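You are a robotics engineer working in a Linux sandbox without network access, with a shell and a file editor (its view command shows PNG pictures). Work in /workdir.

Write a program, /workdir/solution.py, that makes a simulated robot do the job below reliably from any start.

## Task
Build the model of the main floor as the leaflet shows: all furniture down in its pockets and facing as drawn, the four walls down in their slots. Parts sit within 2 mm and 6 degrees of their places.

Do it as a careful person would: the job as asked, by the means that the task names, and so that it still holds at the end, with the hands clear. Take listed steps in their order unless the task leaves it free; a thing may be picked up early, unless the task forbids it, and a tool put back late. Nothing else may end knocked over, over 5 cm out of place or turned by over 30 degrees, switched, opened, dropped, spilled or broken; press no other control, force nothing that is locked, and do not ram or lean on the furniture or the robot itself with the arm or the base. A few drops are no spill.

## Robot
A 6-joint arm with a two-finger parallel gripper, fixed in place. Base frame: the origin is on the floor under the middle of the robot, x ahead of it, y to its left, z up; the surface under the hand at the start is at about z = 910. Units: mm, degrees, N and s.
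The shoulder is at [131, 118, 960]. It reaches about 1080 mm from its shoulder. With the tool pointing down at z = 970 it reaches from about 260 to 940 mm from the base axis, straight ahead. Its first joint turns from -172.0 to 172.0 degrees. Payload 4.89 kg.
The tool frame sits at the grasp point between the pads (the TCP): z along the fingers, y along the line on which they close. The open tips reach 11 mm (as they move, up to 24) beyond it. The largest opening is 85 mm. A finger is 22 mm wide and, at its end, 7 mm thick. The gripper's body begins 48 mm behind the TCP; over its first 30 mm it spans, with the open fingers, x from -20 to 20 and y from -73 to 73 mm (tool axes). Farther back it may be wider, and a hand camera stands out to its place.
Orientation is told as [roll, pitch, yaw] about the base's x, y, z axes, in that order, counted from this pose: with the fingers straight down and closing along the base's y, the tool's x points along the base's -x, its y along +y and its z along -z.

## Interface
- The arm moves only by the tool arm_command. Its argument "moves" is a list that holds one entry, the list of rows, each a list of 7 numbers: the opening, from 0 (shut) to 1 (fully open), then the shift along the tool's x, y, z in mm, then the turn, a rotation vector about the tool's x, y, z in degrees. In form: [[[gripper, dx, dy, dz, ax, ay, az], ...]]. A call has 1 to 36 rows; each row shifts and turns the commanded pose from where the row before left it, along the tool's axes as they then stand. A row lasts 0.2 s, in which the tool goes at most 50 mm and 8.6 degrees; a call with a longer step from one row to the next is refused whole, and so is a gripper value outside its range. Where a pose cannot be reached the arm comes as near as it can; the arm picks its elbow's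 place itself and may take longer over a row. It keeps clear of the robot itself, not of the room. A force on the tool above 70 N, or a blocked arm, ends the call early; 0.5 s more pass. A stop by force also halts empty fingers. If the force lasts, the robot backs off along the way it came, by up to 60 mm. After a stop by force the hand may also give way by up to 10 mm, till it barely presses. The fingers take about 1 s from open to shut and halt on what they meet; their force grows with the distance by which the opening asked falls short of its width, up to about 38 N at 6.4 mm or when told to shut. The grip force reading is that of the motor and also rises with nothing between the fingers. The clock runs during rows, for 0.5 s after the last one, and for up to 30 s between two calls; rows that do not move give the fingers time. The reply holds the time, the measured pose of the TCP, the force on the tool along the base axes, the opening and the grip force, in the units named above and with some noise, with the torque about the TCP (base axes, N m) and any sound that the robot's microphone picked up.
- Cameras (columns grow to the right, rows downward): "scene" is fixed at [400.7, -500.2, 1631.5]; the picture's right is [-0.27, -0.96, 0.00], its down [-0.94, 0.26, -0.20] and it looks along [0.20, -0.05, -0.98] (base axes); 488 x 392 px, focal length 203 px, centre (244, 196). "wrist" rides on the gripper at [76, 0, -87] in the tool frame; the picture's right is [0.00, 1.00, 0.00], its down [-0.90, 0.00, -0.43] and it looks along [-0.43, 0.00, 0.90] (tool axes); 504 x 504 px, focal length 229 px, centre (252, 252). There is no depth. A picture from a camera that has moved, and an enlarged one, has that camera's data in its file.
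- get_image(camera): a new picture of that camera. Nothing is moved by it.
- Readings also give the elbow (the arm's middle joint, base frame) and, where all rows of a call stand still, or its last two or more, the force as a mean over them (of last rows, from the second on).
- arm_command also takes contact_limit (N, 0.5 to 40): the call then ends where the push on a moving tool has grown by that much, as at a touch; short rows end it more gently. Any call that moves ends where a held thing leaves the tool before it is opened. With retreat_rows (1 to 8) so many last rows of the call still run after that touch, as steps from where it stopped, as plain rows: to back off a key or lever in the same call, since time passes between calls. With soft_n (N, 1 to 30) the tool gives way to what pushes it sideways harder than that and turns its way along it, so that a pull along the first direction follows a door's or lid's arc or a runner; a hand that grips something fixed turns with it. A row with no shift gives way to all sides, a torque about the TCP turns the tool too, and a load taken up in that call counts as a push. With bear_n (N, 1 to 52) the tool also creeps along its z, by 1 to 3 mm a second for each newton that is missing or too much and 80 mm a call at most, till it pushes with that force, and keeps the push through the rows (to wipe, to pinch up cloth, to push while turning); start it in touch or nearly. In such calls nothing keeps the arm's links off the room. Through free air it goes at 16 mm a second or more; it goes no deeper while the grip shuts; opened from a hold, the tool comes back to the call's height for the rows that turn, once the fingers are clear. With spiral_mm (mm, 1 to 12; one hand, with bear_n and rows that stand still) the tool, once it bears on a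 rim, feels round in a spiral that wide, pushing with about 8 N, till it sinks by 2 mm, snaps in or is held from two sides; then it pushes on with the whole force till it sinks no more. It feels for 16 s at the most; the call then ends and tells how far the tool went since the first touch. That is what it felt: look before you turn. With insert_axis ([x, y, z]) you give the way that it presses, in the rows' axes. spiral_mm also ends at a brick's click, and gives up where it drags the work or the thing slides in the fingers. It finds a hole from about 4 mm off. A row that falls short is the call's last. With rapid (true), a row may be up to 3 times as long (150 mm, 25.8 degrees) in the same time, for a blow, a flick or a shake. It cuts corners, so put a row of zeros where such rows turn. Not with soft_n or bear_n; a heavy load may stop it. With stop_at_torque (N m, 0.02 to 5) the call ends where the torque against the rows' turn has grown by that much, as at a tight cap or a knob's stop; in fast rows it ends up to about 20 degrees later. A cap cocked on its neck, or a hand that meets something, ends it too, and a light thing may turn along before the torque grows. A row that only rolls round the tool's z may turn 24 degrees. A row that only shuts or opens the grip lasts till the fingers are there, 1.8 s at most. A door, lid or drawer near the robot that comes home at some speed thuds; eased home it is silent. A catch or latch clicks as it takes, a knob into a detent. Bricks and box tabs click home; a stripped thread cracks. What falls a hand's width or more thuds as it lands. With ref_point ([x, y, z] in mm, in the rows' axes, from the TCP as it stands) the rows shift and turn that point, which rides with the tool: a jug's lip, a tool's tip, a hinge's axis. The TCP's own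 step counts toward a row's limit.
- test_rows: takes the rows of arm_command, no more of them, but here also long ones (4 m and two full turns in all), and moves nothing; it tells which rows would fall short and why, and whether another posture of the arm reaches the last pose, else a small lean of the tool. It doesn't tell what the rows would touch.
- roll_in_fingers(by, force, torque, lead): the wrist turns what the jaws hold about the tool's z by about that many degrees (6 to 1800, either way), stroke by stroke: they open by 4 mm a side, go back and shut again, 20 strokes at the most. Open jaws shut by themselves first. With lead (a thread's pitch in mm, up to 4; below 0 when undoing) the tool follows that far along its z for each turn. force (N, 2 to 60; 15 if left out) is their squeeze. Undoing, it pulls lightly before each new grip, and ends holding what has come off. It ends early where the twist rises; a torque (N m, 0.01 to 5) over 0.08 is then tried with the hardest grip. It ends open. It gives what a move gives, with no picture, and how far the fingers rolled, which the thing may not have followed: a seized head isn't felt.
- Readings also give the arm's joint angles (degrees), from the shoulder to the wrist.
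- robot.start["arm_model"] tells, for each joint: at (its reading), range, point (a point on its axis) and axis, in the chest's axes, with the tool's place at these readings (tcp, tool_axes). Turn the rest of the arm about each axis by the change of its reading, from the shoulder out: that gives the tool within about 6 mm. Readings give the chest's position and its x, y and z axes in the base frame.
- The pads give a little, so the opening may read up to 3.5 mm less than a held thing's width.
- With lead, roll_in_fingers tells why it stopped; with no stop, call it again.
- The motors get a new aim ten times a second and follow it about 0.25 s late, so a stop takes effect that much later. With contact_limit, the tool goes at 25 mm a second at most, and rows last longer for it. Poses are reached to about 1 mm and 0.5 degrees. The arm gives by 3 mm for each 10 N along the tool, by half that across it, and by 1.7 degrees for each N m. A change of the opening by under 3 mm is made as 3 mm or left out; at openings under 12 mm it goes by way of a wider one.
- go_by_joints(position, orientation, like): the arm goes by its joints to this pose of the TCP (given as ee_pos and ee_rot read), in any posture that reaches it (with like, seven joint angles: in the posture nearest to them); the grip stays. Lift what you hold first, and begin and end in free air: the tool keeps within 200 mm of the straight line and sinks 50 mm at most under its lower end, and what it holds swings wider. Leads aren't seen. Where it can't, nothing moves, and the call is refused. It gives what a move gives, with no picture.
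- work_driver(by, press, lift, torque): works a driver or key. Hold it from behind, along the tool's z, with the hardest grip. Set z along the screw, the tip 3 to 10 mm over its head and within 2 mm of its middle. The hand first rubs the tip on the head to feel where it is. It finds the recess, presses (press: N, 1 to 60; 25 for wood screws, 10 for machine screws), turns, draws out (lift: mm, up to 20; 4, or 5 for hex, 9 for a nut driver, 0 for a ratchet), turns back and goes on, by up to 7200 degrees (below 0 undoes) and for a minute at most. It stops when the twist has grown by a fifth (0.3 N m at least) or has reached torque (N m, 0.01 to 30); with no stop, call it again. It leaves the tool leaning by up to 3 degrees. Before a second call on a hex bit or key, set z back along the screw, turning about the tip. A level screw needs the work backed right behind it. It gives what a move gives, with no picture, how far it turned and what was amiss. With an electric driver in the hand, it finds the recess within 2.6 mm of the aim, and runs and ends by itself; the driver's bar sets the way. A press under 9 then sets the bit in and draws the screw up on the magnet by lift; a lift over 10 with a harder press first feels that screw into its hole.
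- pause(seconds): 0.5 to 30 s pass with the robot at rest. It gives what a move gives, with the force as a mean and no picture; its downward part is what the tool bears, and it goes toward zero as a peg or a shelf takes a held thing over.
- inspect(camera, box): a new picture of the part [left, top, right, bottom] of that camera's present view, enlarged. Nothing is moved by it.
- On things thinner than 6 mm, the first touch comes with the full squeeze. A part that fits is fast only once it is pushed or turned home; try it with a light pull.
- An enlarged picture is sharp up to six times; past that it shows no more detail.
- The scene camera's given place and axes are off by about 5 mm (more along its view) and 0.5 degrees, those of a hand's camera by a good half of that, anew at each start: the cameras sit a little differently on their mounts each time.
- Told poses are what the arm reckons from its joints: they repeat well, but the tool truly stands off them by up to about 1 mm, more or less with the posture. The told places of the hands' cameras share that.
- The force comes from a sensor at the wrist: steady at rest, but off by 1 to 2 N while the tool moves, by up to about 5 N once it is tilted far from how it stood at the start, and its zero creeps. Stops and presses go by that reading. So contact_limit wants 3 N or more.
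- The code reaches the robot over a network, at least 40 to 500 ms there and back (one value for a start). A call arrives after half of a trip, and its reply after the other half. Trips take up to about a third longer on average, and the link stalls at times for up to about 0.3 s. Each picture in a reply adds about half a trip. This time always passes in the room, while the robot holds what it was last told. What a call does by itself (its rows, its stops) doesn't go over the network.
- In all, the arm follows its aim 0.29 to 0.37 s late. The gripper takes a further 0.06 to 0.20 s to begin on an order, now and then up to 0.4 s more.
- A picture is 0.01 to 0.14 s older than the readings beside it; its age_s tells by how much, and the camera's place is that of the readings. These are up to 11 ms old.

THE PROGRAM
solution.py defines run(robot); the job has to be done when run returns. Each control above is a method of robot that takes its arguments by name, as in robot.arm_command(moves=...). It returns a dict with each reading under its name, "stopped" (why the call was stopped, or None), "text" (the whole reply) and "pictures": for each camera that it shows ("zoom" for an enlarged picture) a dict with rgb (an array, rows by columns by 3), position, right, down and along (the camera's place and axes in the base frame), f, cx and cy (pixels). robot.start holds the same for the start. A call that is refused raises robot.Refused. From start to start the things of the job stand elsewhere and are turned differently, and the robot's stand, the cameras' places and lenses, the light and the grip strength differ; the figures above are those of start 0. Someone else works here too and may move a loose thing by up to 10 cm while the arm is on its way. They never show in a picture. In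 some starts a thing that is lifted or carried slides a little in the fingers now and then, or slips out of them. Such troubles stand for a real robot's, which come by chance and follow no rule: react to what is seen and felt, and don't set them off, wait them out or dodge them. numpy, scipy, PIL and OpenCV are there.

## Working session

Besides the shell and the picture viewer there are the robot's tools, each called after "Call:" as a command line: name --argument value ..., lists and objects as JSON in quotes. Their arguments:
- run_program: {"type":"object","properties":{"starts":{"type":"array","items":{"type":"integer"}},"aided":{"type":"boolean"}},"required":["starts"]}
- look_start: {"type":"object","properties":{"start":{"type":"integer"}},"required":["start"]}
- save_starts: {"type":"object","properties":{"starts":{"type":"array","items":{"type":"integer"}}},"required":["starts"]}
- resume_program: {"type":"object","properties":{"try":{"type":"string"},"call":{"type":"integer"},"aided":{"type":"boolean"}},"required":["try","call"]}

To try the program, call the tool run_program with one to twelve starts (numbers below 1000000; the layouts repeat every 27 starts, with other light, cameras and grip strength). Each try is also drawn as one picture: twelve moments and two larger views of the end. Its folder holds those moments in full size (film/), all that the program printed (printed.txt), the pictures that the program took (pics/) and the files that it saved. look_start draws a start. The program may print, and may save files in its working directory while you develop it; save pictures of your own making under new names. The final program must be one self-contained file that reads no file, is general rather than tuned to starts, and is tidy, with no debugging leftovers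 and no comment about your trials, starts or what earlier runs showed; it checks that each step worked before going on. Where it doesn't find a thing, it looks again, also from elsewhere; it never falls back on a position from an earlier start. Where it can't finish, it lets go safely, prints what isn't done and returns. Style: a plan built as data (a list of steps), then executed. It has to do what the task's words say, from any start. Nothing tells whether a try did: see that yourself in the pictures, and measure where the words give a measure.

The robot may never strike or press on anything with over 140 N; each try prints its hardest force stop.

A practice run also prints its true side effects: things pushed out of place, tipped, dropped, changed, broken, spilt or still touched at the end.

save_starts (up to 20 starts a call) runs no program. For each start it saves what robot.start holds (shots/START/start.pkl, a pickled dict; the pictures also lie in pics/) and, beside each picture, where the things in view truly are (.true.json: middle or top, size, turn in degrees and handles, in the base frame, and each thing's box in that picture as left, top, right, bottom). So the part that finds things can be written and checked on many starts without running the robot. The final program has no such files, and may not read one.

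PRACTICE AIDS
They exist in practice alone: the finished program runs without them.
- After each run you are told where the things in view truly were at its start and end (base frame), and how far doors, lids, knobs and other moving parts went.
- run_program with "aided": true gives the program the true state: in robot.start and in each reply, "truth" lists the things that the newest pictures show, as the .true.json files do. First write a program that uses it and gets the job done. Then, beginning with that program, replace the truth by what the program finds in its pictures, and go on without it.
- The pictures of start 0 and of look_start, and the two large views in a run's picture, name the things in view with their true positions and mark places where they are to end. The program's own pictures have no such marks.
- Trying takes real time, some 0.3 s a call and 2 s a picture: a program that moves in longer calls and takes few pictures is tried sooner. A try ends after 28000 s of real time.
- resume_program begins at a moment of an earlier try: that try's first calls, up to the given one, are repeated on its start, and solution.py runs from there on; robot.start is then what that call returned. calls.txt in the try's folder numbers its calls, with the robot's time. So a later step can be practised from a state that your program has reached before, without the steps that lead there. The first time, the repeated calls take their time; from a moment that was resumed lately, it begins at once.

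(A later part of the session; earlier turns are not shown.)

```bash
        return match.support > 0.45

    def move_base(self, where):
        change = where @ inv(self.base.pose)
        for thing in self.things:
            if thing.step or thing is self.base:
                thing.pose = change @ thing.pose

    def over_base(self, point):
        return BASE.shape.distance(apply(inv(self.base.pose), [point]) * (1, 1, 0) + Z)[0] < 0

    def missing(self):
        """The kinds of the parts whose places are not known; a family goes by its first kind."""
        count = collections.Counter(family(step.kind)[0] for step in PLAN)
        return list((count - collections.Counter(family(thing.kind)[0] for thing in self.things)).elements())

    def sweep(self, attempt, fallen=False):
        """Looks over the whole table for the missing parts; each attempt looks from other places."""
        ahead, span, wishes = bearing(self.base.centre - SHOULDER), 55 + 7 * attempt, []
        for ring, out in enumerate(np.array([470, 700, 930]) + (0, 70, -50)[attempt % 3]):
            for aside in spaced(-span, span, np.degrees(310 / out))[::(-1) ** ring]:
                wishes.append((about_axis(ahead + aside, out, self.level), 230, 410, 12 * attempt, ALL_ROUND))
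        self.search(self.looks(wishes), shift(*about_axis(ahead, 650, 0)) @ turn(Z, ahead), (500, 950), fallen)

    def search_around(self, point, reach, fallen):
        """Looks for the missing parts within reach of a point."""
        spot, outward = np.r_[point[:2], self.level], bearing(point - SHOULDER)
        views = self.looks((spot, reach + 20, 230 + reach, 15, [outward + azimuth]) for azimuth in (0, 120, 240))
        self.search(views, shift(*point[:2]), (reach + 30, reach + 30), fallen)

    def search(self, views, frame, half, fallen):
        """Adds the missing parts that these views show: walls first, since they hide the rest."""
        charts = {floor: Chart(views, shift(z=self.level + floor) @ frame, half, 2.5)
                  for floor in ((0, BASE_TOP) if fallen else (0,))}
        for walls, lying in ((True, False), (False, False), (False, True))[:2 + fallen]:
            sightings = []
            for kind in {kind.name: kind for kind in self.missing() if bool(kind.rest) == walls}.values():
                for way_up, floor in itertools.product(range(1, len(stances(kind))) if lying else [0], charts):
                    free = (where for where in charts[floor].proposals(kind, way_up)
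                            if self.over_base(where[:3, 3]) == bool(floor) and self.has_room(kind, where))
                    sightings += [self.sighting(views, kind, where, fallen)
                                  for where in itertools.islice(free, self.missing().count(kind) + 2)]
            for score, thing in sorted(sightings, key=lambda sighting: -sighting[0]):
                if score > 0.4 and family(thing.kind)[0] in self.missing() and self.has_room(thing.kind, thing.pose):
                    self.things += [thing, thing.rest] if thing.rest else [thing]

    def has_room(self, kind, where):
        centre = apply(where, kind.shape.centre)
        return not (clashes(kind.shape, where, self.near(centre)) or any(
            thing.kind in family(kind) and norm(thing.centre - centre) < 6 for thing in self.mistaken))

    def sighting(self, views, kind, where, fallen):
        """A proposal fitted to the views, and how well it agrees with them in edges and colours."""
        thing = Thing(kind, where)
        others = self.near(thing.centre)
        own_rest = [(kind.rest.shape, where @ inv(kind.stance))] if kind.rest else []
        views = best_views(views, kind.shape, where, others, 3)
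        spread = (2, 2, 2, 5, 5, 5) if fallen else (2, 2, 0.3, 0, 0, 100 / max(kind.shape.radius, 25))
        match = self.identify(views, thing, spread, others + own_rest, 15)
        if kind.rest:
            thing.rest = Thing(thing.kind.rest, thing.pose @ inv(kind.stance))
        return match.support * (0.35 + colour_fit(views, *thing.body, others + own_rest)) ** 0.5, thing

    def identify(self, views, thing, spread, others, fineness):
        """Fits a thing to the views, trying the kinds and facings that could be taken for it."""
        step, built = thing.kind.shape.radius / fineness, [other.kind for other in self.things if other.step]
        best = first = align(views, *thing.body, spread, others, step=step)
        thing.pose, bar = first.pose, first.evidence + 0.04 * abs(first.evidence) + 2
        kinds = [thing.kind, *(kind for kind in family(thing.kind) if kind not in (thing.kind, *built))]
        for kind, angle in [(kind, angle) for kind in kinds for angle in (0, *kind.alike)][1:] * (first.support > 0.3):
            match = align(views, kind.shape, first.pose @ turn(Z, angle), np.minimum(spread, 3), others, step=step)
            if match.evidence > bar:
                thing.kind, thing.pose, best, bar = kind, match.pose, match, match.evidence
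        return best

    def examine(self, thing):
        """Measures a part from close by. If it is not there, it is searched for nearby and False is returned."""
        shape, centre, others = thing.kind.shape, thing.centre, self.near(thing.centre, thing)
        sight = dict(points=apply(thing.pose, shape.edges(shape.radius / 3)[0]), blockers=others)
        radius, distance = max(1.25 * shape.radius, 50), 190 + 0.7 * shape.radius
        faces = [bearing(thing.pose[:, 1]) + angle for angle in (-20, 20, 160, 200)]
        views = [self.look(centre, radius, distance, 42, faces, **sight),
                 thing.view or self.look(centre, radius, distance, 10, ALL_ROUND, **sight)]
        if self.over_base(centre):
            self.track_base(views, centre)
        others = self.near(centre, thing)
        match = self.identify(views, thing, (2, 2, 2, 1.5, 1.5, 3), others, 25)
        if match.support < 0.5:
            match = self.identify(views, thing, (5, 5, 5, 6, 6, 8), others, 25)
        thing.view = None
        if match.support * (0.35 + colour_fit(views, *thing.body, others)) ** 0.5 > 0.4:
            return True
        self.mistaken.append(thing)
        self.lose(thing)
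        return False

    def lose(self, thing, fallen=False):
        """Forgets a part's place and looks for it there, ever more widely."""
        self.things.remove(thing)
        if thing.rest and not fallen:
            self.things.remove(thing.rest)
        for reach, lying in ((130, fallen), (250, True)):
            if family(thing.kind)[0] in self.missing():
                self.search_around(thing.centre, reach, lying)
EOF
sed -i 's/^import functools/import collections\nimport contextlib\nimport functools/' src/10_geometry.py
cat > src/82_transfer.py <<'EOF'


# ------------------------------------------- how to take a part and set it down

@dataclass(eq=False)
class Grasp:
    tool: np.ndarray    # in the part's frame
    width: float
    cost: float = 0.0

    @property
    def pinch(self):
        """The frame, in the tool's, about which a held part slides and swings."""
        return shift(z=tip_reach(self.width) - 10)


@functools.cache
def grasps_of(kind):
    """Each grip of a kind from either side, at any lean and more or less deep; the plainest first."""
    grasps = []
    for rank, (*point, axis, width) in enumerate(kind.grips):
        options = []
        for side, lean, short in itertools.product((-1, 1), range(-180, 180, 10), (0,) if kind.rest else (0, 5, 10)):
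            along = apply(turn(axis, lean), -Z)
            tool = pose(np.c_[np.cross(side * axis, along), side * axis, along], point)
            cost = (lean / 30) ** 2 + short / 2 + (0 if kind is DINING else 0.4 * rank)
            options.append(Grasp(tool @ shift(z=10 - short - tip_reach(width)), width, cost))
        hands = carried(np.array([option.tool for option in options]), balls_of(hand_shape(width + 6)))
        grasps += itertools.compress(options, room_for(hands, [(kind.shape, pose())], 3.0) > 1.5)
    return sorted(grasps, key=lambda grasp: grasp.cost)


@dataclass(eq=False)
class Site:
    """A pose of a part, the bodies that carry it there, how deep it stands in them, and the bodies around."""
    shape: Shape
    where: np.ndarray
    supports: list
    depth: float
    bodies: list
    twist: float = 0.0      # by which the closing fingers are to turn the part

    def berth(self, grasp):
        """The free ways to and from this site for a grasp; None if there are none."""
        turned = turn_about(apply(self.where @ grasp.tool, grasp.pinch[:3, 3]), Z, self.twist) @ self.where
        tool, around = turned @ grasp.tool, [*self.bodies, *self.supports]
        joints = joints_for(tool)
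        if not within_range(joints) or tool[2, 2] > -0.3 or abs(tool[2, 1]) > 0.35:
            return None
        closed = Space(around, grasp.width).room(joints)[0][0]
        if closed < 0.8:
            return None
        slack = np.tan(np.radians(abs(self.twist))) * (22 + grasp.width / 3)
        openings = np.minimum(grasp.width + slack + np.array([18, 12, 7]), WIDEST)
        empties = [Space([*around, (self.shape, self.where)], opening) for opening in openings]
        rooms = [empty.room(joints)[0][0] for empty in empties]
        best = np.argmax(np.minimum(rooms, 3.5))
        if rooms[best] < 0.8:
            return None
        least = min(closed - 0.3, rooms[best] - 0.3, 1.5)
        clear = self.way_in(tool, empties[best], least)
        lift = None if clear is None else self.way_out(tool, grasp, least)
        if lift is None:
            return None
        cost = 4 / (min(closed, rooms[best]) + 0.5) + max(30 - joints[2], 0) / 10 + abs(self.twist) / 6 + 0.5 * best
        return Berth(self, grasp, tool, openings[best], clear, lift, cost + abs(joints[5]) / 400)

    def way_in(self, tool, empty, least):
        """A pose above the part from which the open hand can go straight to the grasp."""
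        inward = unit((SHOULDER - tool[:3, 3]) * (1, 1, 0))
        inward -= tool[:3, 1] * (tool[:3, 1] @ inward)
        top, along = apply(self.where, self.shape.corners)[:, 2].max(), tool[:3, 2]
        rise = max(top + 14 - apply(tool, tip_reach(empty.opening) * Z)[2], 25)
        backs = (shift(*(way * min(rise / way[2], 90))) @ tool
                 for way in (unit(Z - along), -along, Z, unit(Z + 2 * inward)))
        return next((back for back in backs if empty.room_along(back) > 4 and empty.room_along(tool, back) > least),
                    None)

    def way_out(self, tool, grasp, least):
        """Poses that lift the part out of its seat and well clear of all around."""
        load, out = (self.shape, inv(grasp.tool)), shift(z=self.depth + 4) @ tool
        loaded = Space(self.bodies, grasp.width, load)
        raised = Space([*self.bodies, *self.supports], grasp.width, load)
        inward = unit((SHOULDER - tool[:3, 3]) * (1, 1, 0))
        ends = [shift(*(rise * Z + back * inward)) @ out for back in (0, 20, 50) for rise in (22, 45, 70, 100, 135)]
        rooms = raised.room(joints_for(np.array(ends)))[0]
        for i in np.argsort(-np.minimum(rooms, 16), kind="stable")[:5]:
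            if rooms[i] > 4 and loaded.room_along(tool, out, ends[i]) > least:
                return [out, ends[i]]
        return None


@dataclass(eq=False)
class Berth:
    """How the hand serves a site: open, it comes and goes by clear, and loaded by lift."""
    site: Site
    grasp: Grasp
    tool: np.ndarray
    opening: float
    clear: np.ndarray
    lift: list
    cost: float


def cheapest(berths):
    return min(filter(None, berths), key=lambda berth: berth.cost, default=None)


def best_transfer(kind, sources, targets, limit):
    """The cheapest berths at one of the sources and one of the targets that share a grasp, or None."""
    best = None
    for grasp in grasps_of(kind):
        if grasp.cost + 1.0 > limit:
            break
        start = next(filter(None, (site.berth(grasp) for site in sources
                                   if grasp.cost + abs(site.twist) / 6 + 1.0 < limit)), None)
        end = start and cheapest(itertools.islice(filter(None, (site.berth(grasp) for site in targets)), 4))
        if end and grasp.cost + start.cost + end.cost < limit:
            best, limit = (start, end), grasp.cost + start.cost + end.cost
    return best
EOF
cat > src/90_build.py <<'EOF'


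# ------------------------------------------------------------- the building

class Blocked(Trouble):
    """No grasp of a part is free as things stand."""


class Builder(Surveyor):
    """Carries out the steps. Each round looks at a part and then, unless it sits in its place, moves it."""

    def __init__(self, robot):
        super().__init__(robot)
        self.load, self.grasp = None, None      # the part in the fingers, and how it is held

    def places(self, step):
        return [self.base.pose @ step.place @ turn(Z, angle) for angle in step.kind.same]

    def sits(self, thing, step):
        offsets = (gap(place, thing.pose) for place in self.places(step))
        return thing.kind is step.kind and any(distance < 2.8 and angle < 4.5 for distance, angle in offsets)

    def carry_out(self, step):
        """Returns whether the step's part was seen to sit in its place."""
        passed_over = []
        for attempt in range(8):
            try:
                thing = self.part_for(step, passed_over, attempt)
                if thing is None:
                    return False
                if not self.examine(thing):
                    continue
                if self.sits(thing, step):
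                    thing.step, thing.pose = step, min(self.places(step), key=lambda place: gap(place, thing.pose)[1])
                    return True
                if thing.kind is not step.kind:
                    raise Blocked(f"this is the {thing.kind.name}")
                source, target = self.plan(thing, step)
                self.take(thing, source)
                self.put(thing, step, target)
            except Blocked:
                passed_over.append(thing)
            except Trouble as trouble:
                print(f"{step.kind.name}: {trouble}")
                self.recover()
        return False

    def part_for(self, step, passed_over, attempt):
        """The likeliest loose part for a step, after another search if one is missing; None if there is none."""
        def loose():
            return [thing for thing in self.things
                    if thing.kind in family(step.kind) and not thing.step and thing not in passed_over]

        if not loose() and family(step.kind)[0] in self.missing():
            self.sweep(attempt, fallen=True)
        place = self.places(step)[0][:3, 3]
        return min(loose(), key=lambda thing: (thing.kind is not step.kind, norm(thing.centre - place)), default=None)

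    def site(self, thing, where, twist=0.0):
        """The site of a part in this pose: on the base, in its rest or on the table."""
        seat = self.base if self.over_base(where[:3, 3]) else thing.rest
        lowest = apply(where, thing.kind.shape.corners)[:, 2].min()
        depth = max(apply(seat.pose, seat.kind.shape.corners)[:, 2].max() - lowest, 0) if seat else 0
        return Site(thing.kind.shape, where, [self.table] + ([seat.body] if seat else []), depth,
                    [self.scene_camera, *self.unseen, *self.bodies(thing, seat)], twist)

    def spare_sites(self, thing, ways_up=(0,)):
        """Where a part can be set down to be taken anew: a wall in its rest, furniture on a free spot."""
        if thing.rest:
            poses = [thing.rest.pose @ turn(Z, angle) @ thing.kind.stance for angle in (0, 180)]
            return [self.site(thing, where) for where in poses]
        towards, distance = self.edge
        spots = np.array([about_axis(towards + aside, out, self.level)
                          for aside, out in lattice(range(-52, 53, 2), range(420, 761, 20))])
        free = np.minimum((spots - SHOULDER) @ heading(towards) - distance - 40,
                          room_for(np.c_[spots + 10 * Z, np.zeros(len(spots))][:, None], self.bodies(thing), 130.0))
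        spot = spots[np.argmax(free - 0.04 * norm(spots - thing.centre, axis=1))]
        return [self.site(thing, flat_pose(*spot, yaw) @ stances(thing.kind)[way_up])
                for way_up in ways_up for yaw in range(0, 360, 40)]

    def plan(self, thing, step):
        """Berths for the move to the step's place or, failing that, to where a better grasp can be had."""
        twists = (0,) if thing.rest or self.over_base(thing.centre) else (0, 15, -15, 30, -30, 42, -42)
        sources = [self.site(thing, thing.pose, twist) for twist in twists]
        goals = [self.site(thing, place) for place in self.places(step)]
        options = [(sources[:1], goals, 16 if thing.rest else 8)]
        if thing.rest or any(goal.berth(grasp) for grasp in grasps_of(thing.kind) for goal in goals):
            options.append((sources, goals if thing.rest else self.spare_sites(thing), 40))
            if thing.pose[2, 2] < -0.3:
                options.append((sources, self.spare_sites(thing, range(1, len(stances(thing.kind)))), 60))
        transfer = next(filter(None, (best_transfer(thing.kind, *option) for option in options)), None)
        if transfer is None:
            raise Blocked("no grasp is free")
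        return transfer

    def take(self, thing, berth):
        hand, shape = self.hand, thing.kind.shape
        hand.asked = berth.opening
        self.go(berth.clear, self.space())
        view = hand.picture(thing.centre, 1.2 * shape.radius + 6)
        match = align([view], shape, thing.pose, (1.2, 1.2, 0.7, 0.3, 0.3, 1), self.near(thing.centre, thing),
                      step=shape.radius / 25)
        if match.support < 0.4 or gap(match.pose, thing.pose)[0] > 4:
            raise Trouble("it is not where it was")
        change, thing.pose = match.pose @ inv(thing.pose), match.pose
        stopped = hand.line(change @ berth.tool, step=5, contact_limit=6)
        if stopped or abs(hand.grip(0) - berth.grasp.width) > 5:
            hand.grip(berth.opening)
            hand.line(berth.clear)
            raise Trouble("the fingers met something" if stopped else "the fingers did not close on it")
        missed = to_vector(inv(change @ berth.tool) @ hand.tool) * (1, 0, 1, 0, 1, 0)
        self.load, self.grasp = thing, Grasp(berth.grasp.tool @ to_pose(missed), berth.grasp.width)
        self.carry(*(change @ tool for tool in berth.lift), step=8)

    def carry(self, *tools, **options):
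        stopped = self.hand.line(*tools, **options)
        self.check_load()
        return stopped

    def check_load(self):
        self.load.pose = self.hand.tool @ inv(self.grasp.tool)
        if self.hand.opening < self.grasp.width / 2:
            raise Trouble("it slipped out of the fingers")

    def look_at_load(self):
        """Measures how the part lies in the fingers, where it may have slid or swung."""
        thing, tool = self.load, self.hand.tool
        shape, pinch = thing.kind.shape, tool @ self.grasp.pinch
        view = self.hand.picture(*((tool[:3, 3], 130) if thing.rest else (thing.centre, 1.1 * shape.radius + 6)))
        others, step = self.near(thing.centre, thing), shape.radius / 35
        best = align([view], shape, thing.pose, (1, 0.2, 1, 0.2, 1, 0.3), others, pinch, step)
        bar = best.evidence + 0.06 * best.count
        for slide in HALTON[:24 if thing.rest or best.support < 0.65 else 0] * (9, 0, 9, 0, 9, 0) + (0, 0, 3, 0, 0, 0):
            guess = pinch @ to_pose(slide) @ inv(pinch) @ thing.pose
            match = align([view], shape, guess, (3.5, 0.2, 3.5, 0.2, 3.5, 0.5), others, pinch, step)
            if match.evidence > bar:
                best, bar = match, match.evidence
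        if best.support > 0.4:
            thing.pose, self.grasp = best.pose, Grasp(inv(best.pose) @ tool, self.grasp.width)

    def bring(self, sites):
        """Carries the load to above one of the sites, as it truly lies in the fingers. Returns that berth."""
        for _ in range(3):
            planned = self.grasp
            berth = cheapest(site.berth(planned) for site in sites)
            if berth is None:
                break
            self.go(berth.lift[-1], self.space(self.load, load=(self.load.kind.shape, inv(planned.tool))))
            self.check_load()
            self.look_at_load()
            if max(gap(planned.tool, self.grasp.tool)) < 2.5:
                return berth
        raise Trouble("it cannot be set down there as it lies in the fingers")

    def put(self, thing, step, target):
        berth = self.bring([target.site])
        if self.over_base(berth.site.where[:3, 3]):
            self.insert(step, inv(self.base.pose) @ berth.site.where)
            self.release(berth)
        else:
            self.set_down(berth)

    def insert(self, step, place):
        """Lines the load up with its place on the base, and lowers it in."""
        thing, hand, shape = self.load, self.hand, self.load.kind.shape

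        def above(height):
            return shift(z=height) @ self.base.pose @ place @ self.grasp.tool

        def look_at_base():
            at = apply(self.base.pose, place[:3, 3])
            view = hand.picture(at, 90 + 0.4 * shape.radius)
            view.hand.append((Shape(*shape.grown(1)), thing.pose))
            if not self.track_base([view], at, thing):
                raise Trouble("the base is not where it was")

        look_at_base()
        for _ in range(3):
            self.carry(above(step.depth + (9 if thing.rest else 3)), step=5, contact_limit=6)
            self.look_at_load()
            look_at_base()
            if thing.rest:
                self.slot_in(self.base.pose @ place, step.depth)
            else:
                self.carry(above(step.depth + 2), above(-3), step=1.2, contact_limit=5)
                if (hand.tool - above(0))[2, 3] > 2.5:
                    hand.feel_in()
            if (hand.tool - above(0))[2, 3] < (8 if thing.rest else 2.5):
                return
            self.carry(shift(z=5) @ hand.tool, step=3)
        raise Trouble("it did not go in")

    def slot_in(self, place, depth):
        """Puts one corner of a wall into its slot, slides it to the slot's end, and lowers the other corner."""
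        shape = self.load.kind.shape
        half, space = shape.hi[0, 0], Space(self.bodies(self.load, self.base, self.load.rest), self.grasp.width,
                                            (shape, inv(self.grasp.tool)))

        def tipped(end, short, sunk, rise, sway=0.0):
            corner = place @ shift(end * (half - short), sway, depth - sunk)
            return corner @ turn(Y, end * np.degrees(rise / 2 / half)) @ shift(-end * half) @ self.grasp.tool

        end = max((-1, 1), key=lambda end: space.room_along(tipped(end, 3, -3, 9), tipped(end, -2.5, 6, 9)))
        self.carry(tipped(end, 3, -3, 9), step=3)
        swaying = [tipped(end, 3, sunk, 9, 2.4 * np.sin(i * np.pi / 6)) for i, sunk in enumerate(np.linspace(-2, 4, 25))]
        self.hand.follow(swaying)
        self.carry(tipped(end, 3, 6, 9), tipped(end, -2.5, 6, 9), tipped(end, -2.5, 6, 0), step=1.2, contact_limit=8)
        self.carry(tipped(end, -2.5, 8, 0), tipped(end, 0, depth - 1, 0), tipped(end, 0, depth + 4, 0), step=1.2,
                   contact_limit=6)

    def set_down(self, berth):
        """Sets the load down on a spare site."""
        site = berth.site
        self.carry(shift(z=site.depth + 9) @ site.where @ self.grasp.tool, step=5, contact_limit=6)
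        if self.load.rest:
            self.slot_in(site.where, site.depth)
        else:
            self.carry(shift(z=-6) @ site.where @ self.grasp.tool, step=2, contact_limit=4)
        self.release(berth)

    def release(self, berth):
        hand, thing = self.hand, self.load
        self.check_load()
        self.load = None
        hand.grip(berth.opening)
        hand.line(hand.tool @ inv(berth.tool) @ berth.clear, step=8)
        thing.view = hand.picture(thing.centre, max(1.25 * thing.kind.shape.radius, 50))

    def recover(self):
        """Empties the hand after trouble: looks for a part that has slipped out, or sets down one that is held."""
        thing = self.load
        with contextlib.suppress(Trouble):
            if thing and self.hand.grip(0) > self.grasp.width / 2:
                self.carry(shift(z=8) @ self.hand.tool)
                self.look_at_load()
                self.set_down(self.bring(self.spare_sites(thing)))
        if self.load and self.hand.opening < self.grasp.width / 2:
            self.load = None
            self.hand.grip(40)
            self.lose(thing, fallen=True)

    def build(self):
        self.survey()
        waiting = list(PLAN)
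        for _ in range(2):
            waiting = [step for step in waiting if not self.carry_out(step)]
        return waiting
EOF
cat > dev/main.py <<'EOF'
import time,traceback
def run(robot):
    robot=Spy(robot);t0=time.time()
    def tap(cls,name,fmt):
        f=getattr(cls,name)
        def g(self,*a,**k):
            n,p=robot.n,len(robot.log)
            r=f(self,*a,**k);s=fmt(self,r,*a,**k)
            if s: print(f'[{n} p{p} {time.time()-t0:.0f}s] {name}',s,flush=True)
            return r
        setattr(cls,name,g)
    def V(m): return ' '.join('%.1f'%x for x in to_vector(m))
    def P(t): return '%s %s yaw %.0f up %.2f'%(t.kind.name,t.centre.round(),bearing(t.pose[:,0]),t.pose[2,2])
    st={}
    def idf(s,r,views,thing,spread,others,fine):
        if fine==25: st['id']='%.2f/%.2f'%(r.support,colour_fit(views,*thing.body,others))
    tap(Surveyor,'identify',idf)
    tap(Surveyor,'survey',lambda s,r:f'edge {np.array(s.edge)} level {s.level:.1f} n={len(s.things)} missing {[k.name for k in s.missing()]}')
    tap(Surveyor,'search',lambda s,r,*a:f'missing {[k.name for k in s.missing()]}')
    def ex(s,r,t):
        o=[V(inv(p)@t.pose) for x in PLAN if x.kind is t.kind for p in s.places(x) if gap(p,t.pose)[0]<15 and gap(p,t.pose)[1]<44]
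        return f"{r} {st['id']} "+(t.kind.name+' off '+o[0] if o else P(t))
    tap(Surveyor,'examine',ex)
    tap(Builder,'plan',lambda s,r,t,x:'lean %.0f w%d tw%d cost %.1f+%.1f+%.1f %s'%(np.degrees(np.arccos(-r[0].tool[2,2])),r[0].grasp.width,r[0].site.twist,r[0].grasp.cost,r[0].cost,r[1].cost,'' if s.over_base(r[1].site.where[:3,3]) else 'STAGE'))
    f0=Builder.look_at_load
    def lal(s):
        g=s.grasp;f0(s);d=inv(g.pinch)@inv(s.grasp.tool)@g.tool@g.pinch
        if max(gap(d,np.eye(4)))>1.5: print(f'   [{robot.n} p{len(robot.log)-1}] in hand',V(d))
    Builder.look_at_load=lal
    tap(Hand,'feel_in',lambda s,r:(s.reply['stopped'] or 'timeout')[:40])
    f1=Hand.follow
    def fol(s,tools,**k):
        r=f1(s,tools,**k)
        if r and 'as much as was asked' not in r: print(f'   [{robot.n}] STOP',r[:150],np.array(s.reply['contact_force']))
        return r
    Hand.follow=fol
    b=Builder(robot)
    try: print('NOT DONE:',[s.kind.name for s in b.build()])
    except Exception: traceback.print_exc(file=__import__('sys').stdout)
    for p in robot.log: p['rgb']=cv2.imencode('.jpg',p['rgb'],[1,97])[1]
    pickle.dump((robot.log,list(robot.truth.values()),robot.start['pictures'],b.hand.mount,[(t.kind.name,t.pose) for t in b.things]),open('log.pkl','wb'))
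EOF
cat > dev/mk.sh <<'EOF'
cd /workdir; cat src/*.py dev/spy.py dev/main.py > solution.py; python3 -m pyflakes solution.py 2>/dev/null | head; python3 -c "import ast;ast.parse(open('solution.py').read())"
EOF
cat > dev/t4.py <<'EOF'
exec(open('/workdir/dev/data.py').read())
exec(open('/workdir/dev/fake.py').read().split('\n',1)[1].split('t0=time')[0])
for s in map(int,sys.argv[1:]):
    vs,T,start=load(s);t=time.time()
    if len(vs)<15: continue
    w=Surveyor(Fake(s));w.base=T[0];w.level=T[0].pose[2,3];ahead=bearing(w.base.centre-SHOULDER)
    w.things=[T[0],Thing(LEAFLET,spot_leaflet([View(start['scene'],told(start['scene']))],ahead,w.level)[0])]
    S=[];f=w.sighting
    def g(*a): r=f(*a);S.append(r);return r
    w.sighting=g
    w.search(vs[7:],shift(*about_axis(ahead,650,0))@turn(Z,ahead),(500,950),False)
    out=[]
    for sc,th in S:
        if th not in w.things: continue
        x=min((x for x in T[1:] if x.kind.name!='wall rest'),key=lambda x:norm(x.centre-th.centre));d=min((gap(x.pose@turn(Z,a),th.pose) for a in x.kind.same),key=lambda d:d[1])
        if x.kind is not th.kind or d[0]>2.5 or d[1]>3 or sc<.55: out.append('%s:%.2f(%s %.0f/%.0f)'%(th.kind.name[:6],sc,x.kind.name[:6],*d))
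    print(s,'missing',[k.name for k in w.missing()],out,'best rejected',sorted([(round(sc,2),th.kind.name[:5]) for sc,th in S if th not in w.things])[-3:],round(time.time()-t),flush=True)
EOF
export OMP_NUM_THREADS=1; (python3 dev/t4.py 0 1 10 13 14 >/tmp/a.txt 2>&1 & python3 dev/t4.py 15 19 21 25 > /tmp/b.txt 2>&1; wait); cat /tmp/a.txt /tmp/b.txt | sed 's/np.float64//g'
```

```text
Traceback (most recent call last):
  File "/workdir/dev/t4.py", line 11, in <module>
    w.search(vs[7:],shift(*about_axis(ahead,650,0))@turn(Z,ahead),(500,950),False)
    ~~~~~~~~^^^^^^^^^^^^^^^^^^^^^^^^^^^^^^^^^^^^^^^^^^^^^^^^^^^^^^^^^^^^^^^^^^^^^^
  File "/tmp/_sol.py", line 1347, in search
    sightings += [self.sighting(views, kind, where, fallen)
                  ~~~~~~~~~~~~~^^^^^^^^^^^^^^^^^^^^^^^^^^^^
  File "/workdir/dev/t4.py", line 9, in g
    def g(*a): r=f(*a);S.append(r);return r
                 ~^^^^
  File "/tmp/_sol.py", line 1365, in sighting
    match = self.identify(views, thing, spread, others + own_rest, 15)
  File "/tmp/_sol.py", line 1376, in identify
    for kind, angle in [(kind, angle) for kind in kinds for angle in (0, *kind.alike)][1:] * (first.support > 0.3):
                       ~~~~~~~~~~~~~~~~~~~~~~~~~~~~~~~~~~~~~~~~~~~~~~~~~~~~~~~~~~~~~~~~~~~~^~~~~~~~~~~~~~~~~~~~~~~
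TypeError: can't multiply sequence by non-int of type 'numpy.bool'
Traceback (most recent call last):
  File "/workdir/dev/t4.py", line 11, in <module>
    w.search(vs[7:],shift(*about_axis(ahead,650,0))@turn(Z,ahead),(500,950),False)
    ~~~~~~~~^^^^^^^^^^^^^^^^^^^^^^^^^^^^^^^^^^^^^^^^^^^^^^^^^^^^^^^^^^^^^^^^^^^^^^
  File "/tmp/_sol.py", line 1347, in search
    sightings += [self.sighting(views, kind, where, fallen)
                  ~~~~~~~~~~~~~^^^^^^^^^^^^^^^^^^^^^^^^^^^^
  File "/workdir/dev/t4.py", line 9, in g
    def g(*a): r=f(*a);S.append(r);return r
                 ~^^^^
  File "/tmp/_sol.py", line 1365, in sighting
    match = self.identify(views, thing, spread, others + own_rest, 15)
  File "/tmp/_sol.py", line 1376, in identify
    for kind, angle in [(kind, angle) for kind in kinds for angle in (0, *kind.alike)][1:] * (first.support > 0.3):
                       ~~~~~~~~~~~~~~~~~~~~~~~~~~~~~~~~~~~~~~~~~~~~~~~~~~~~~~~~~~~~~~~~~~~~^~~~~~~~~~~~~~~~~~~~~~~
TypeError: can't multiply sequence by non-int of type 'numpy.bool'
```

```bash
cd /workdir && ls -la . src dev && wc -l src/*.py && cat src/81_survey.py
```

```text
.:
total 100
drwxr-xr-x  9 agent agent  4096 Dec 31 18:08 .
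drwxr-xr-x 22 root  root   4096 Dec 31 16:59 ..
drwxr-xr-x  2 agent agent  4096 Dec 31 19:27 dev
drwxr-xr-x  2 agent agent  4096 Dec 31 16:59 pics
drwxr-xr-x 21 agent agent  4096 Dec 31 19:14 runs
drwxr-xr-x 32 agent agent  4096 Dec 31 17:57 shots
-rw-r--r--  1 agent agent 65260 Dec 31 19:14 solution.py
drwxr-xr-x  2 agent agent  4096 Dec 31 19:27 src
drwxr-xr-x  3 agent agent  4096 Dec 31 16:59 start0
drwxr-xr-x  2 agent agent  4096 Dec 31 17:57 view

dev:
total 212
drwxr-xr-x 2 agent agent 4096 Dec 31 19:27 .
drwxr-xr-x 9 agent agent 4096 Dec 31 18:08 ..
-rw-r--r-- 1 agent agent  766 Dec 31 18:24 basem.py
-rw-r--r-- 1 agent agent 2973 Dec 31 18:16 bundle.py
-rw-r--r-- 1 agent agent 3039 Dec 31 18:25 bundle3.py
-rw-r--r-- 1 agent agent  440 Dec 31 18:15 cal20.pkl
-rw-r--r-- 1 agent agent  440 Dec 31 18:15 cal3.pkl
-rw-r--r-- 1 agent agent 1737 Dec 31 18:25 cal7.py
-rw-r--r-- 1 agent agent  442 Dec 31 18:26 calb20.pkl
-rw-r--r-- 1 agent agent  442 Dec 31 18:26 calb3.pkl
-rw-r--r-- 1 agent agent  442 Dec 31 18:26 calb7.pkl
-rw-r--r-- 1 agent agent  442 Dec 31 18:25 calc20.pkl
-rw-r--r-- 1 agent agent  442 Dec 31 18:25 calc3.pkl
-rw-r--r-- 1 agent agent  442 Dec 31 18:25 calc7.pkl
-rw-r--r-- 1 agent agent 1327 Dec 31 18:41 data.py
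-rw-r--r-- 1 agent agent 3427 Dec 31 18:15 dims.py
-rw-r--r-- 1 agent agent 1254 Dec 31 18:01 e1.py
-rw-r--r-- 1 agent agent 1977 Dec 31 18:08 e2.py
-rw-r--r-- 1 agent agent 1344 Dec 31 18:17 e3.py
-rw-r--r-- 1 agent agent 1413 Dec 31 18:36 e4.py
-rw-r--r-- 1 agent agent 5294 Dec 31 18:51 e5.py
-rw-r--r-- 1 agent agent 4049 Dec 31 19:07 e6.py
-rw-r--r-- 1 agent agent 4232 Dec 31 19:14 e7.py
-rw-r--r-- 1 agent agent 4019 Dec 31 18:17 explib.py
-rw-r--r-- 1 agent agent  433 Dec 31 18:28 f2.py
-rw-r--r-- 1 agent agent 1405 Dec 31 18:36 fake.py
-rw-r--r-- 1 agent agent 4016 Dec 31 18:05 fitbase.py
-rw-r--r-- 1 agent agent 2750 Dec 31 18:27 fitp.py
-rw-r--r-- 1 agent agent 1282 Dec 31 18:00 lay.py
-rw-r--r-- 1 agent agent  805 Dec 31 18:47 layouts.py
-rw-r--r-- 1 agent agent 1023 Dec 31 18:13 lib.py
-rw-r--r-- 1 agent agent  378 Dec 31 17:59 m.py
-rw-r--r-- 1 agent agent 2391 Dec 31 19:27 main.py
-rw-r--r-- 1 agent agent  178 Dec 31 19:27 mk.sh
-rw-r--r-- 1 agent agent  512 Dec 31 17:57 mont.py
-rw-r--r-- 1 agent agent 1456 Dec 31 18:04 ortho.py
-rw-r--r-- 1 agent agent 1493 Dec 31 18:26 parts.py
-rw-r--r-- 1 agent agent 2536 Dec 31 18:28 pm.py
-rw-r--r-- 1 agent agent  525 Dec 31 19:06 show.py
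-rw-r--r-- 1 agent agent 1254 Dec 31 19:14 spy.py
-rw-r--r-- 1 agent agent 1448 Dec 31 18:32 t1.py
-rw-r--r-- 1 agent agent  834 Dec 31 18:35 t2.py
-rw-r--r-- 1 agent agent 1280 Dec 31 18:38 t3.py
-rw-r--r-- 1 agent agent 1171 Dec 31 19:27 t4.py
-rw-r--r-- 1 agent agent 1207 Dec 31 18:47 t5.py
-rw-r--r-- 1 agent agent  587 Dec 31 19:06 t6.py
-rw-r--r-- 1 agent agent 1099 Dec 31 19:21 t7.py
-rw-r--r-- 1 agent agent 1363 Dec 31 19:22 t8.py
-rw-r--r-- 1 agent agent  614 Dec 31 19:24 t9.py
-rw-r--r-- 1 agent agent  807 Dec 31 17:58 tab.py
-rw-r--r-- 1 agent agent  701 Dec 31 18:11 tedge.py

src:
total 128
drwxr-xr-x 2 agent agent  4096 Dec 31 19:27 .
drwxr-xr-x 9 agent agent  4096 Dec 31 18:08 ..
-rw-r--r-- 1 agent agent  2382 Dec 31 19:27 10_geometry.py
-rw-r--r-- 1 agent agent  5208 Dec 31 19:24 20_shape.py
-rw-r--r-- 1 agent agent  8677 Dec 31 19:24 30_models.py
-rw-r--r-- 1 agent agent 12513 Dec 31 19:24 40_match.py
-rw-r--r-- 1 agent agent  1547 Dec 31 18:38 45_calib.py
-rw-r--r-- 1 agent agent 12381 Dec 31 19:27 50_search.py
-rw-r--r-- 1 agent agent 10114 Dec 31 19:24 60_arm.py
-rw-r--r-- 1 agent agent  3910 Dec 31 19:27 70_hand.py
-rw-r--r-- 1 agent agent  4656 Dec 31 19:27 80_room.py
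-rw-r--r-- 1 agent agent  9807 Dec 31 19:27 81_survey.py
-rw-r--r-- 1 agent agent  5589 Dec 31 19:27 82_transfer.py
-rw-r--r-- 1 agent agent 12557 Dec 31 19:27 90_build.py
   94 src/10_geometry.py
  108 src/20_shape.py
  171 src/30_models.py
  239 src/40_match.py
   31 src/45_calib.py
  217 src/50_search.py
  196 src/60_arm.py
   87 src/70_hand.py
  101 src/80_room.py
  166 src/81_survey.py
  120 src/82_transfer.py
  247 src/90_build.py
 1777 total


ALL_ROUND = tuple(range(0, 360, 30))
BASE_VIEWS = ((0, 8), (90, 8), (-90, 8), (160, 10), (20, 45), (-80, 45))    # azimuth and slant


class Surveyor(Workplace):
    """Finds the table, the base, the leaflet and the parts, and finds again what has moved."""

    def __init__(self, robot):
        super().__init__(robot)
        self.base = None
        self.mistaken = []      # sightings that a closer look did not bear out

    def survey(self):
        bearings = (-45, 0, 45)
        tall = [slab(b, near, self.level + height) for b in bearings
                for near, height in ((560, LEAFLET_HEIGHT), (330, WALL_HEIGHT))]
        self.unseen = tall
        views = [View(picture, camera_of(picture)) for picture in self.hand.robot.start["pictures"].values()]
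        views += self.looks((about_axis(b, 620, self.level), 2000, 540, 33, [b], 10) for b in bearings)
        self.find_base(views)
        ahead = bearing(self.base.centre - SHOULDER)
        self.edge = ahead, 230.0
        towards, distance, clear = spot_edge(self.look(about_axis(ahead, 360, self.level), 2000, 400, 0, [ahead], 10),
                                             ahead)
        self.edge = (towards, distance - 4) if clear > 0.3 else (ahead, 200.0)
        where, agreement = spot_leaflet(views, ahead, self.level)
        if agreement > 0.3:
            where = align(views[2:], LEAFLET.shape, where, (10, 10, 2, 0, 0, 2), step=8, frame=shift(*where[:3, 3])).pose
            self.things.append(Thing(LEAFLET, where))
            tall = []
        self.unseen = [slab(*self.edge, self.level + WALL_HEIGHT), *tall]
        for attempt in range(3):
            self.sweep(attempt)
            if not self.missing():
                break
        self.unseen = tall

    def find_base(self, views):
        """Finds the base in wide views, then measures it and the camera's mount from close by."""
        proposals = Chart(views, flat_pose(400, 0, self.level, 0), (550, 900), 7).proposals(BASE)[:4]
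        matches = [align(views[2:], BASE.shape, where, (10, 10, 3, 0, 0, 3), step=5) for where in proposals]
        for match in sorted(matches, key=lambda match: -match.evidence):
            middle = apply(match.pose, BASE_TOP * Z)
            ahead = bearing(middle - SHOULDER)
            close = self.looks((middle, 190, 370, slant, [ahead + azimuth], 10) for azimuth, slant in BASE_VIEWS)
            if len(close) >= 3:
                where = align(close, BASE.shape, match.pose, (5, 5, 2, 0, 0, 1.5), step=4).pose
                mount, where, support = calibrate(close, where)
                if support > 0.55:
                    self.hand.mount, self.level, self.base = self.hand.mount @ mount, where[2, 3], Thing(BASE, where)
                    self.things.append(self.base)
                    return
        raise Trouble("the base was not found")

    def track_base(self, views, at, *but):
        """Corrects the base's pose, and that of what is built in, by views of a point of it."""
        others = self.near(at, self.base, *but)
        match = align(views, BASE.shape, self.base.pose, (1.5, 1.5, 1, 0.1, 0.1, 0.4), others, shift(*at), step=2)
        if match.support > 0.45:
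            self.move_base(match.pose)
        return match.support > 0.45

    def move_base(self, where):
        change = where @ inv(self.base.pose)
        for thing in self.things:
            if thing.step or thing is self.base:
                thing.pose = change @ thing.pose

    def over_base(self, point):
        return BASE.shape.distance(apply(inv(self.base.pose), [point]) * (1, 1, 0) + Z)[0] < 0

    def missing(self):
        """The kinds of the parts whose places are not known; a family goes by its first kind."""
        count = collections.Counter(family(step.kind)[0] for step in PLAN)
        return list((count - collections.Counter(family(thing.kind)[0] for thing in self.things)).elements())

    def sweep(self, attempt, fallen=False):
        """Looks over the whole table for the missing parts; each attempt looks from other places."""
        ahead, span, wishes = bearing(self.base.centre - SHOULDER), 55 + 7 * attempt, []
        for ring, out in enumerate(np.array([470, 700, 930]) + (0, 70, -50)[attempt % 3]):
            for aside in spaced(-span, span, np.degrees(310 / out))[::(-1) ** ring]:
                wishes.append((about_axis(ahead + aside, out, self.level), 230, 410, 12 * attempt, ALL_ROUND))
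        self.search(self.looks(wishes), shift(*about_axis(ahead, 650, 0)) @ turn(Z, ahead), (500, 950), fallen)

    def search_around(self, point, reach, fallen):
        """Looks for the missing parts within reach of a point."""
        spot, outward = np.r_[point[:2], self.level], bearing(point - SHOULDER)
        views = self.looks((spot, reach + 20, 230 + reach, 15, [outward + azimuth]) for azimuth in (0, 120, 240))
        self.search(views, shift(*point[:2]), (reach + 30, reach + 30), fallen)

    def search(self, views, frame, half, fallen):
        """Adds the missing parts that these views show: walls first, since they hide the rest."""
        charts = {floor: Chart(views, shift(z=self.level + floor) @ frame, half, 2.5)
                  for floor in ((0, BASE_TOP) if fallen else (0,))}
        for walls, lying in ((True, False), (False, False), (False, True))[:2 + fallen]:
            sightings = []
            for kind in {kind.name: kind for kind in self.missing() if bool(kind.rest) == walls}.values():
                for way_up, floor in itertools.product(range(1, len(stances(kind))) if lying else [0], charts):
                    free = (where for where in charts[floor].proposals(kind, way_up)
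                            if self.over_base(where[:3, 3]) == bool(floor) and self.has_room(kind, where))
                    sightings += [self.sighting(views, kind, where, fallen)
                                  for where in itertools.islice(free, self.missing().count(kind) + 2)]
            for score, thing in sorted(sightings, key=lambda sighting: -sighting[0]):
                if score > 0.4 and family(thing.kind)[0] in self.missing() and self.has_room(thing.kind, thing.pose):
                    self.things += [thing, thing.rest] if thing.rest else [thing]

    def has_room(self, kind, where):
        centre = apply(where, kind.shape.centre)
        return not (clashes(kind.shape, where, self.near(centre)) or any(
            thing.kind in family(kind) and norm(thing.centre - centre) < 6 for thing in self.mistaken))

    def sighting(self, views, kind, where, fallen):
        """A proposal fitted to the views, and how well it agrees with them in edges and colours."""
        thing = Thing(kind, where)
        others = self.near(thing.centre)
        own_rest = [(kind.rest.shape, where @ inv(kind.stance))] if kind.rest else []
        views = best_views(views, kind.shape, where, others, 3)
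        spread = (2, 2, 2, 5, 5, 5) if fallen else (2, 2, 0.3, 0, 0, 100 / max(kind.shape.radius, 25))
        match = self.identify(views, thing, spread, others + own_rest, 15)
        if kind.rest:
            thing.rest = Thing(thing.kind.rest, thing.pose @ inv(kind.stance))
        return match.support * (0.35 + colour_fit(views, *thing.body, others + own_rest)) ** 0.5, thing

    def identify(self, views, thing, spread, others, fineness):
        """Fits a thing to the views, trying the kinds and facings that could be taken for it."""
        step, built = thing.kind.shape.radius / fineness, [other.kind for other in self.things if other.step]
        best = first = align(views, *thing.body, spread, others, step=step)
        thing.pose, bar = first.pose, first.evidence + 0.04 * abs(first.evidence) + 2
        kinds = [thing.kind, *(kind for kind in family(thing.kind) if kind not in (thing.kind, *built))]
        for kind, angle in [(kind, angle) for kind in kinds for angle in (0, *kind.alike)][1:] * (first.support > 0.3):
            match = align(views, kind.shape, first.pose @ turn(Z, angle), np.minimum(spread, 3), others, step=step)
            if match.evidence > bar:
                thing.kind, thing.pose, best, bar = kind, match.pose, match, match.evidence
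        return best

    def examine(self, thing):
        """Measures a part from close by. If it is not there, it is searched for nearby and False is returned."""
        shape, centre, others = thing.kind.shape, thing.centre, self.near(thing.centre, thing)
        sight = dict(points=apply(thing.pose, shape.edges(shape.radius / 3)[0]), blockers=others)
        radius, distance = max(1.25 * shape.radius, 50), 190 + 0.7 * shape.radius
        faces = [bearing(thing.pose[:, 1]) + angle for angle in (-20, 20, 160, 200)]
        views = [self.look(centre, radius, distance, 42, faces, **sight),
                 thing.view or self.look(centre, radius, distance, 10, ALL_ROUND, **sight)]
        if self.over_base(centre):
            self.track_base(views, centre)
        others = self.near(centre, thing)
        match = self.identify(views, thing, (2, 2, 2, 1.5, 1.5, 3), others, 25)
        if match.support < 0.5:
            match = self.identify(views, thing, (5, 5, 5, 6, 6, 8), others, 25)
        thing.view = None
        if match.support * (0.35 + colour_fit(views, *thing.body, others)) ** 0.5 > 0.4:
            return True
        self.mistaken.append(thing)
        self.lose(thing)
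        return False

    def lose(self, thing, fallen=False):
        """Forgets a part's place and looks for it there, ever more widely."""
        self.things.remove(thing)
        if thing.rest and not fallen:
            self.things.remove(thing.rest)
        for reach, lying in ((130, fallen), (250, True)):
            if family(thing.kind)[0] in self.missing():
                self.search_around(thing.centre, reach, lying)
```

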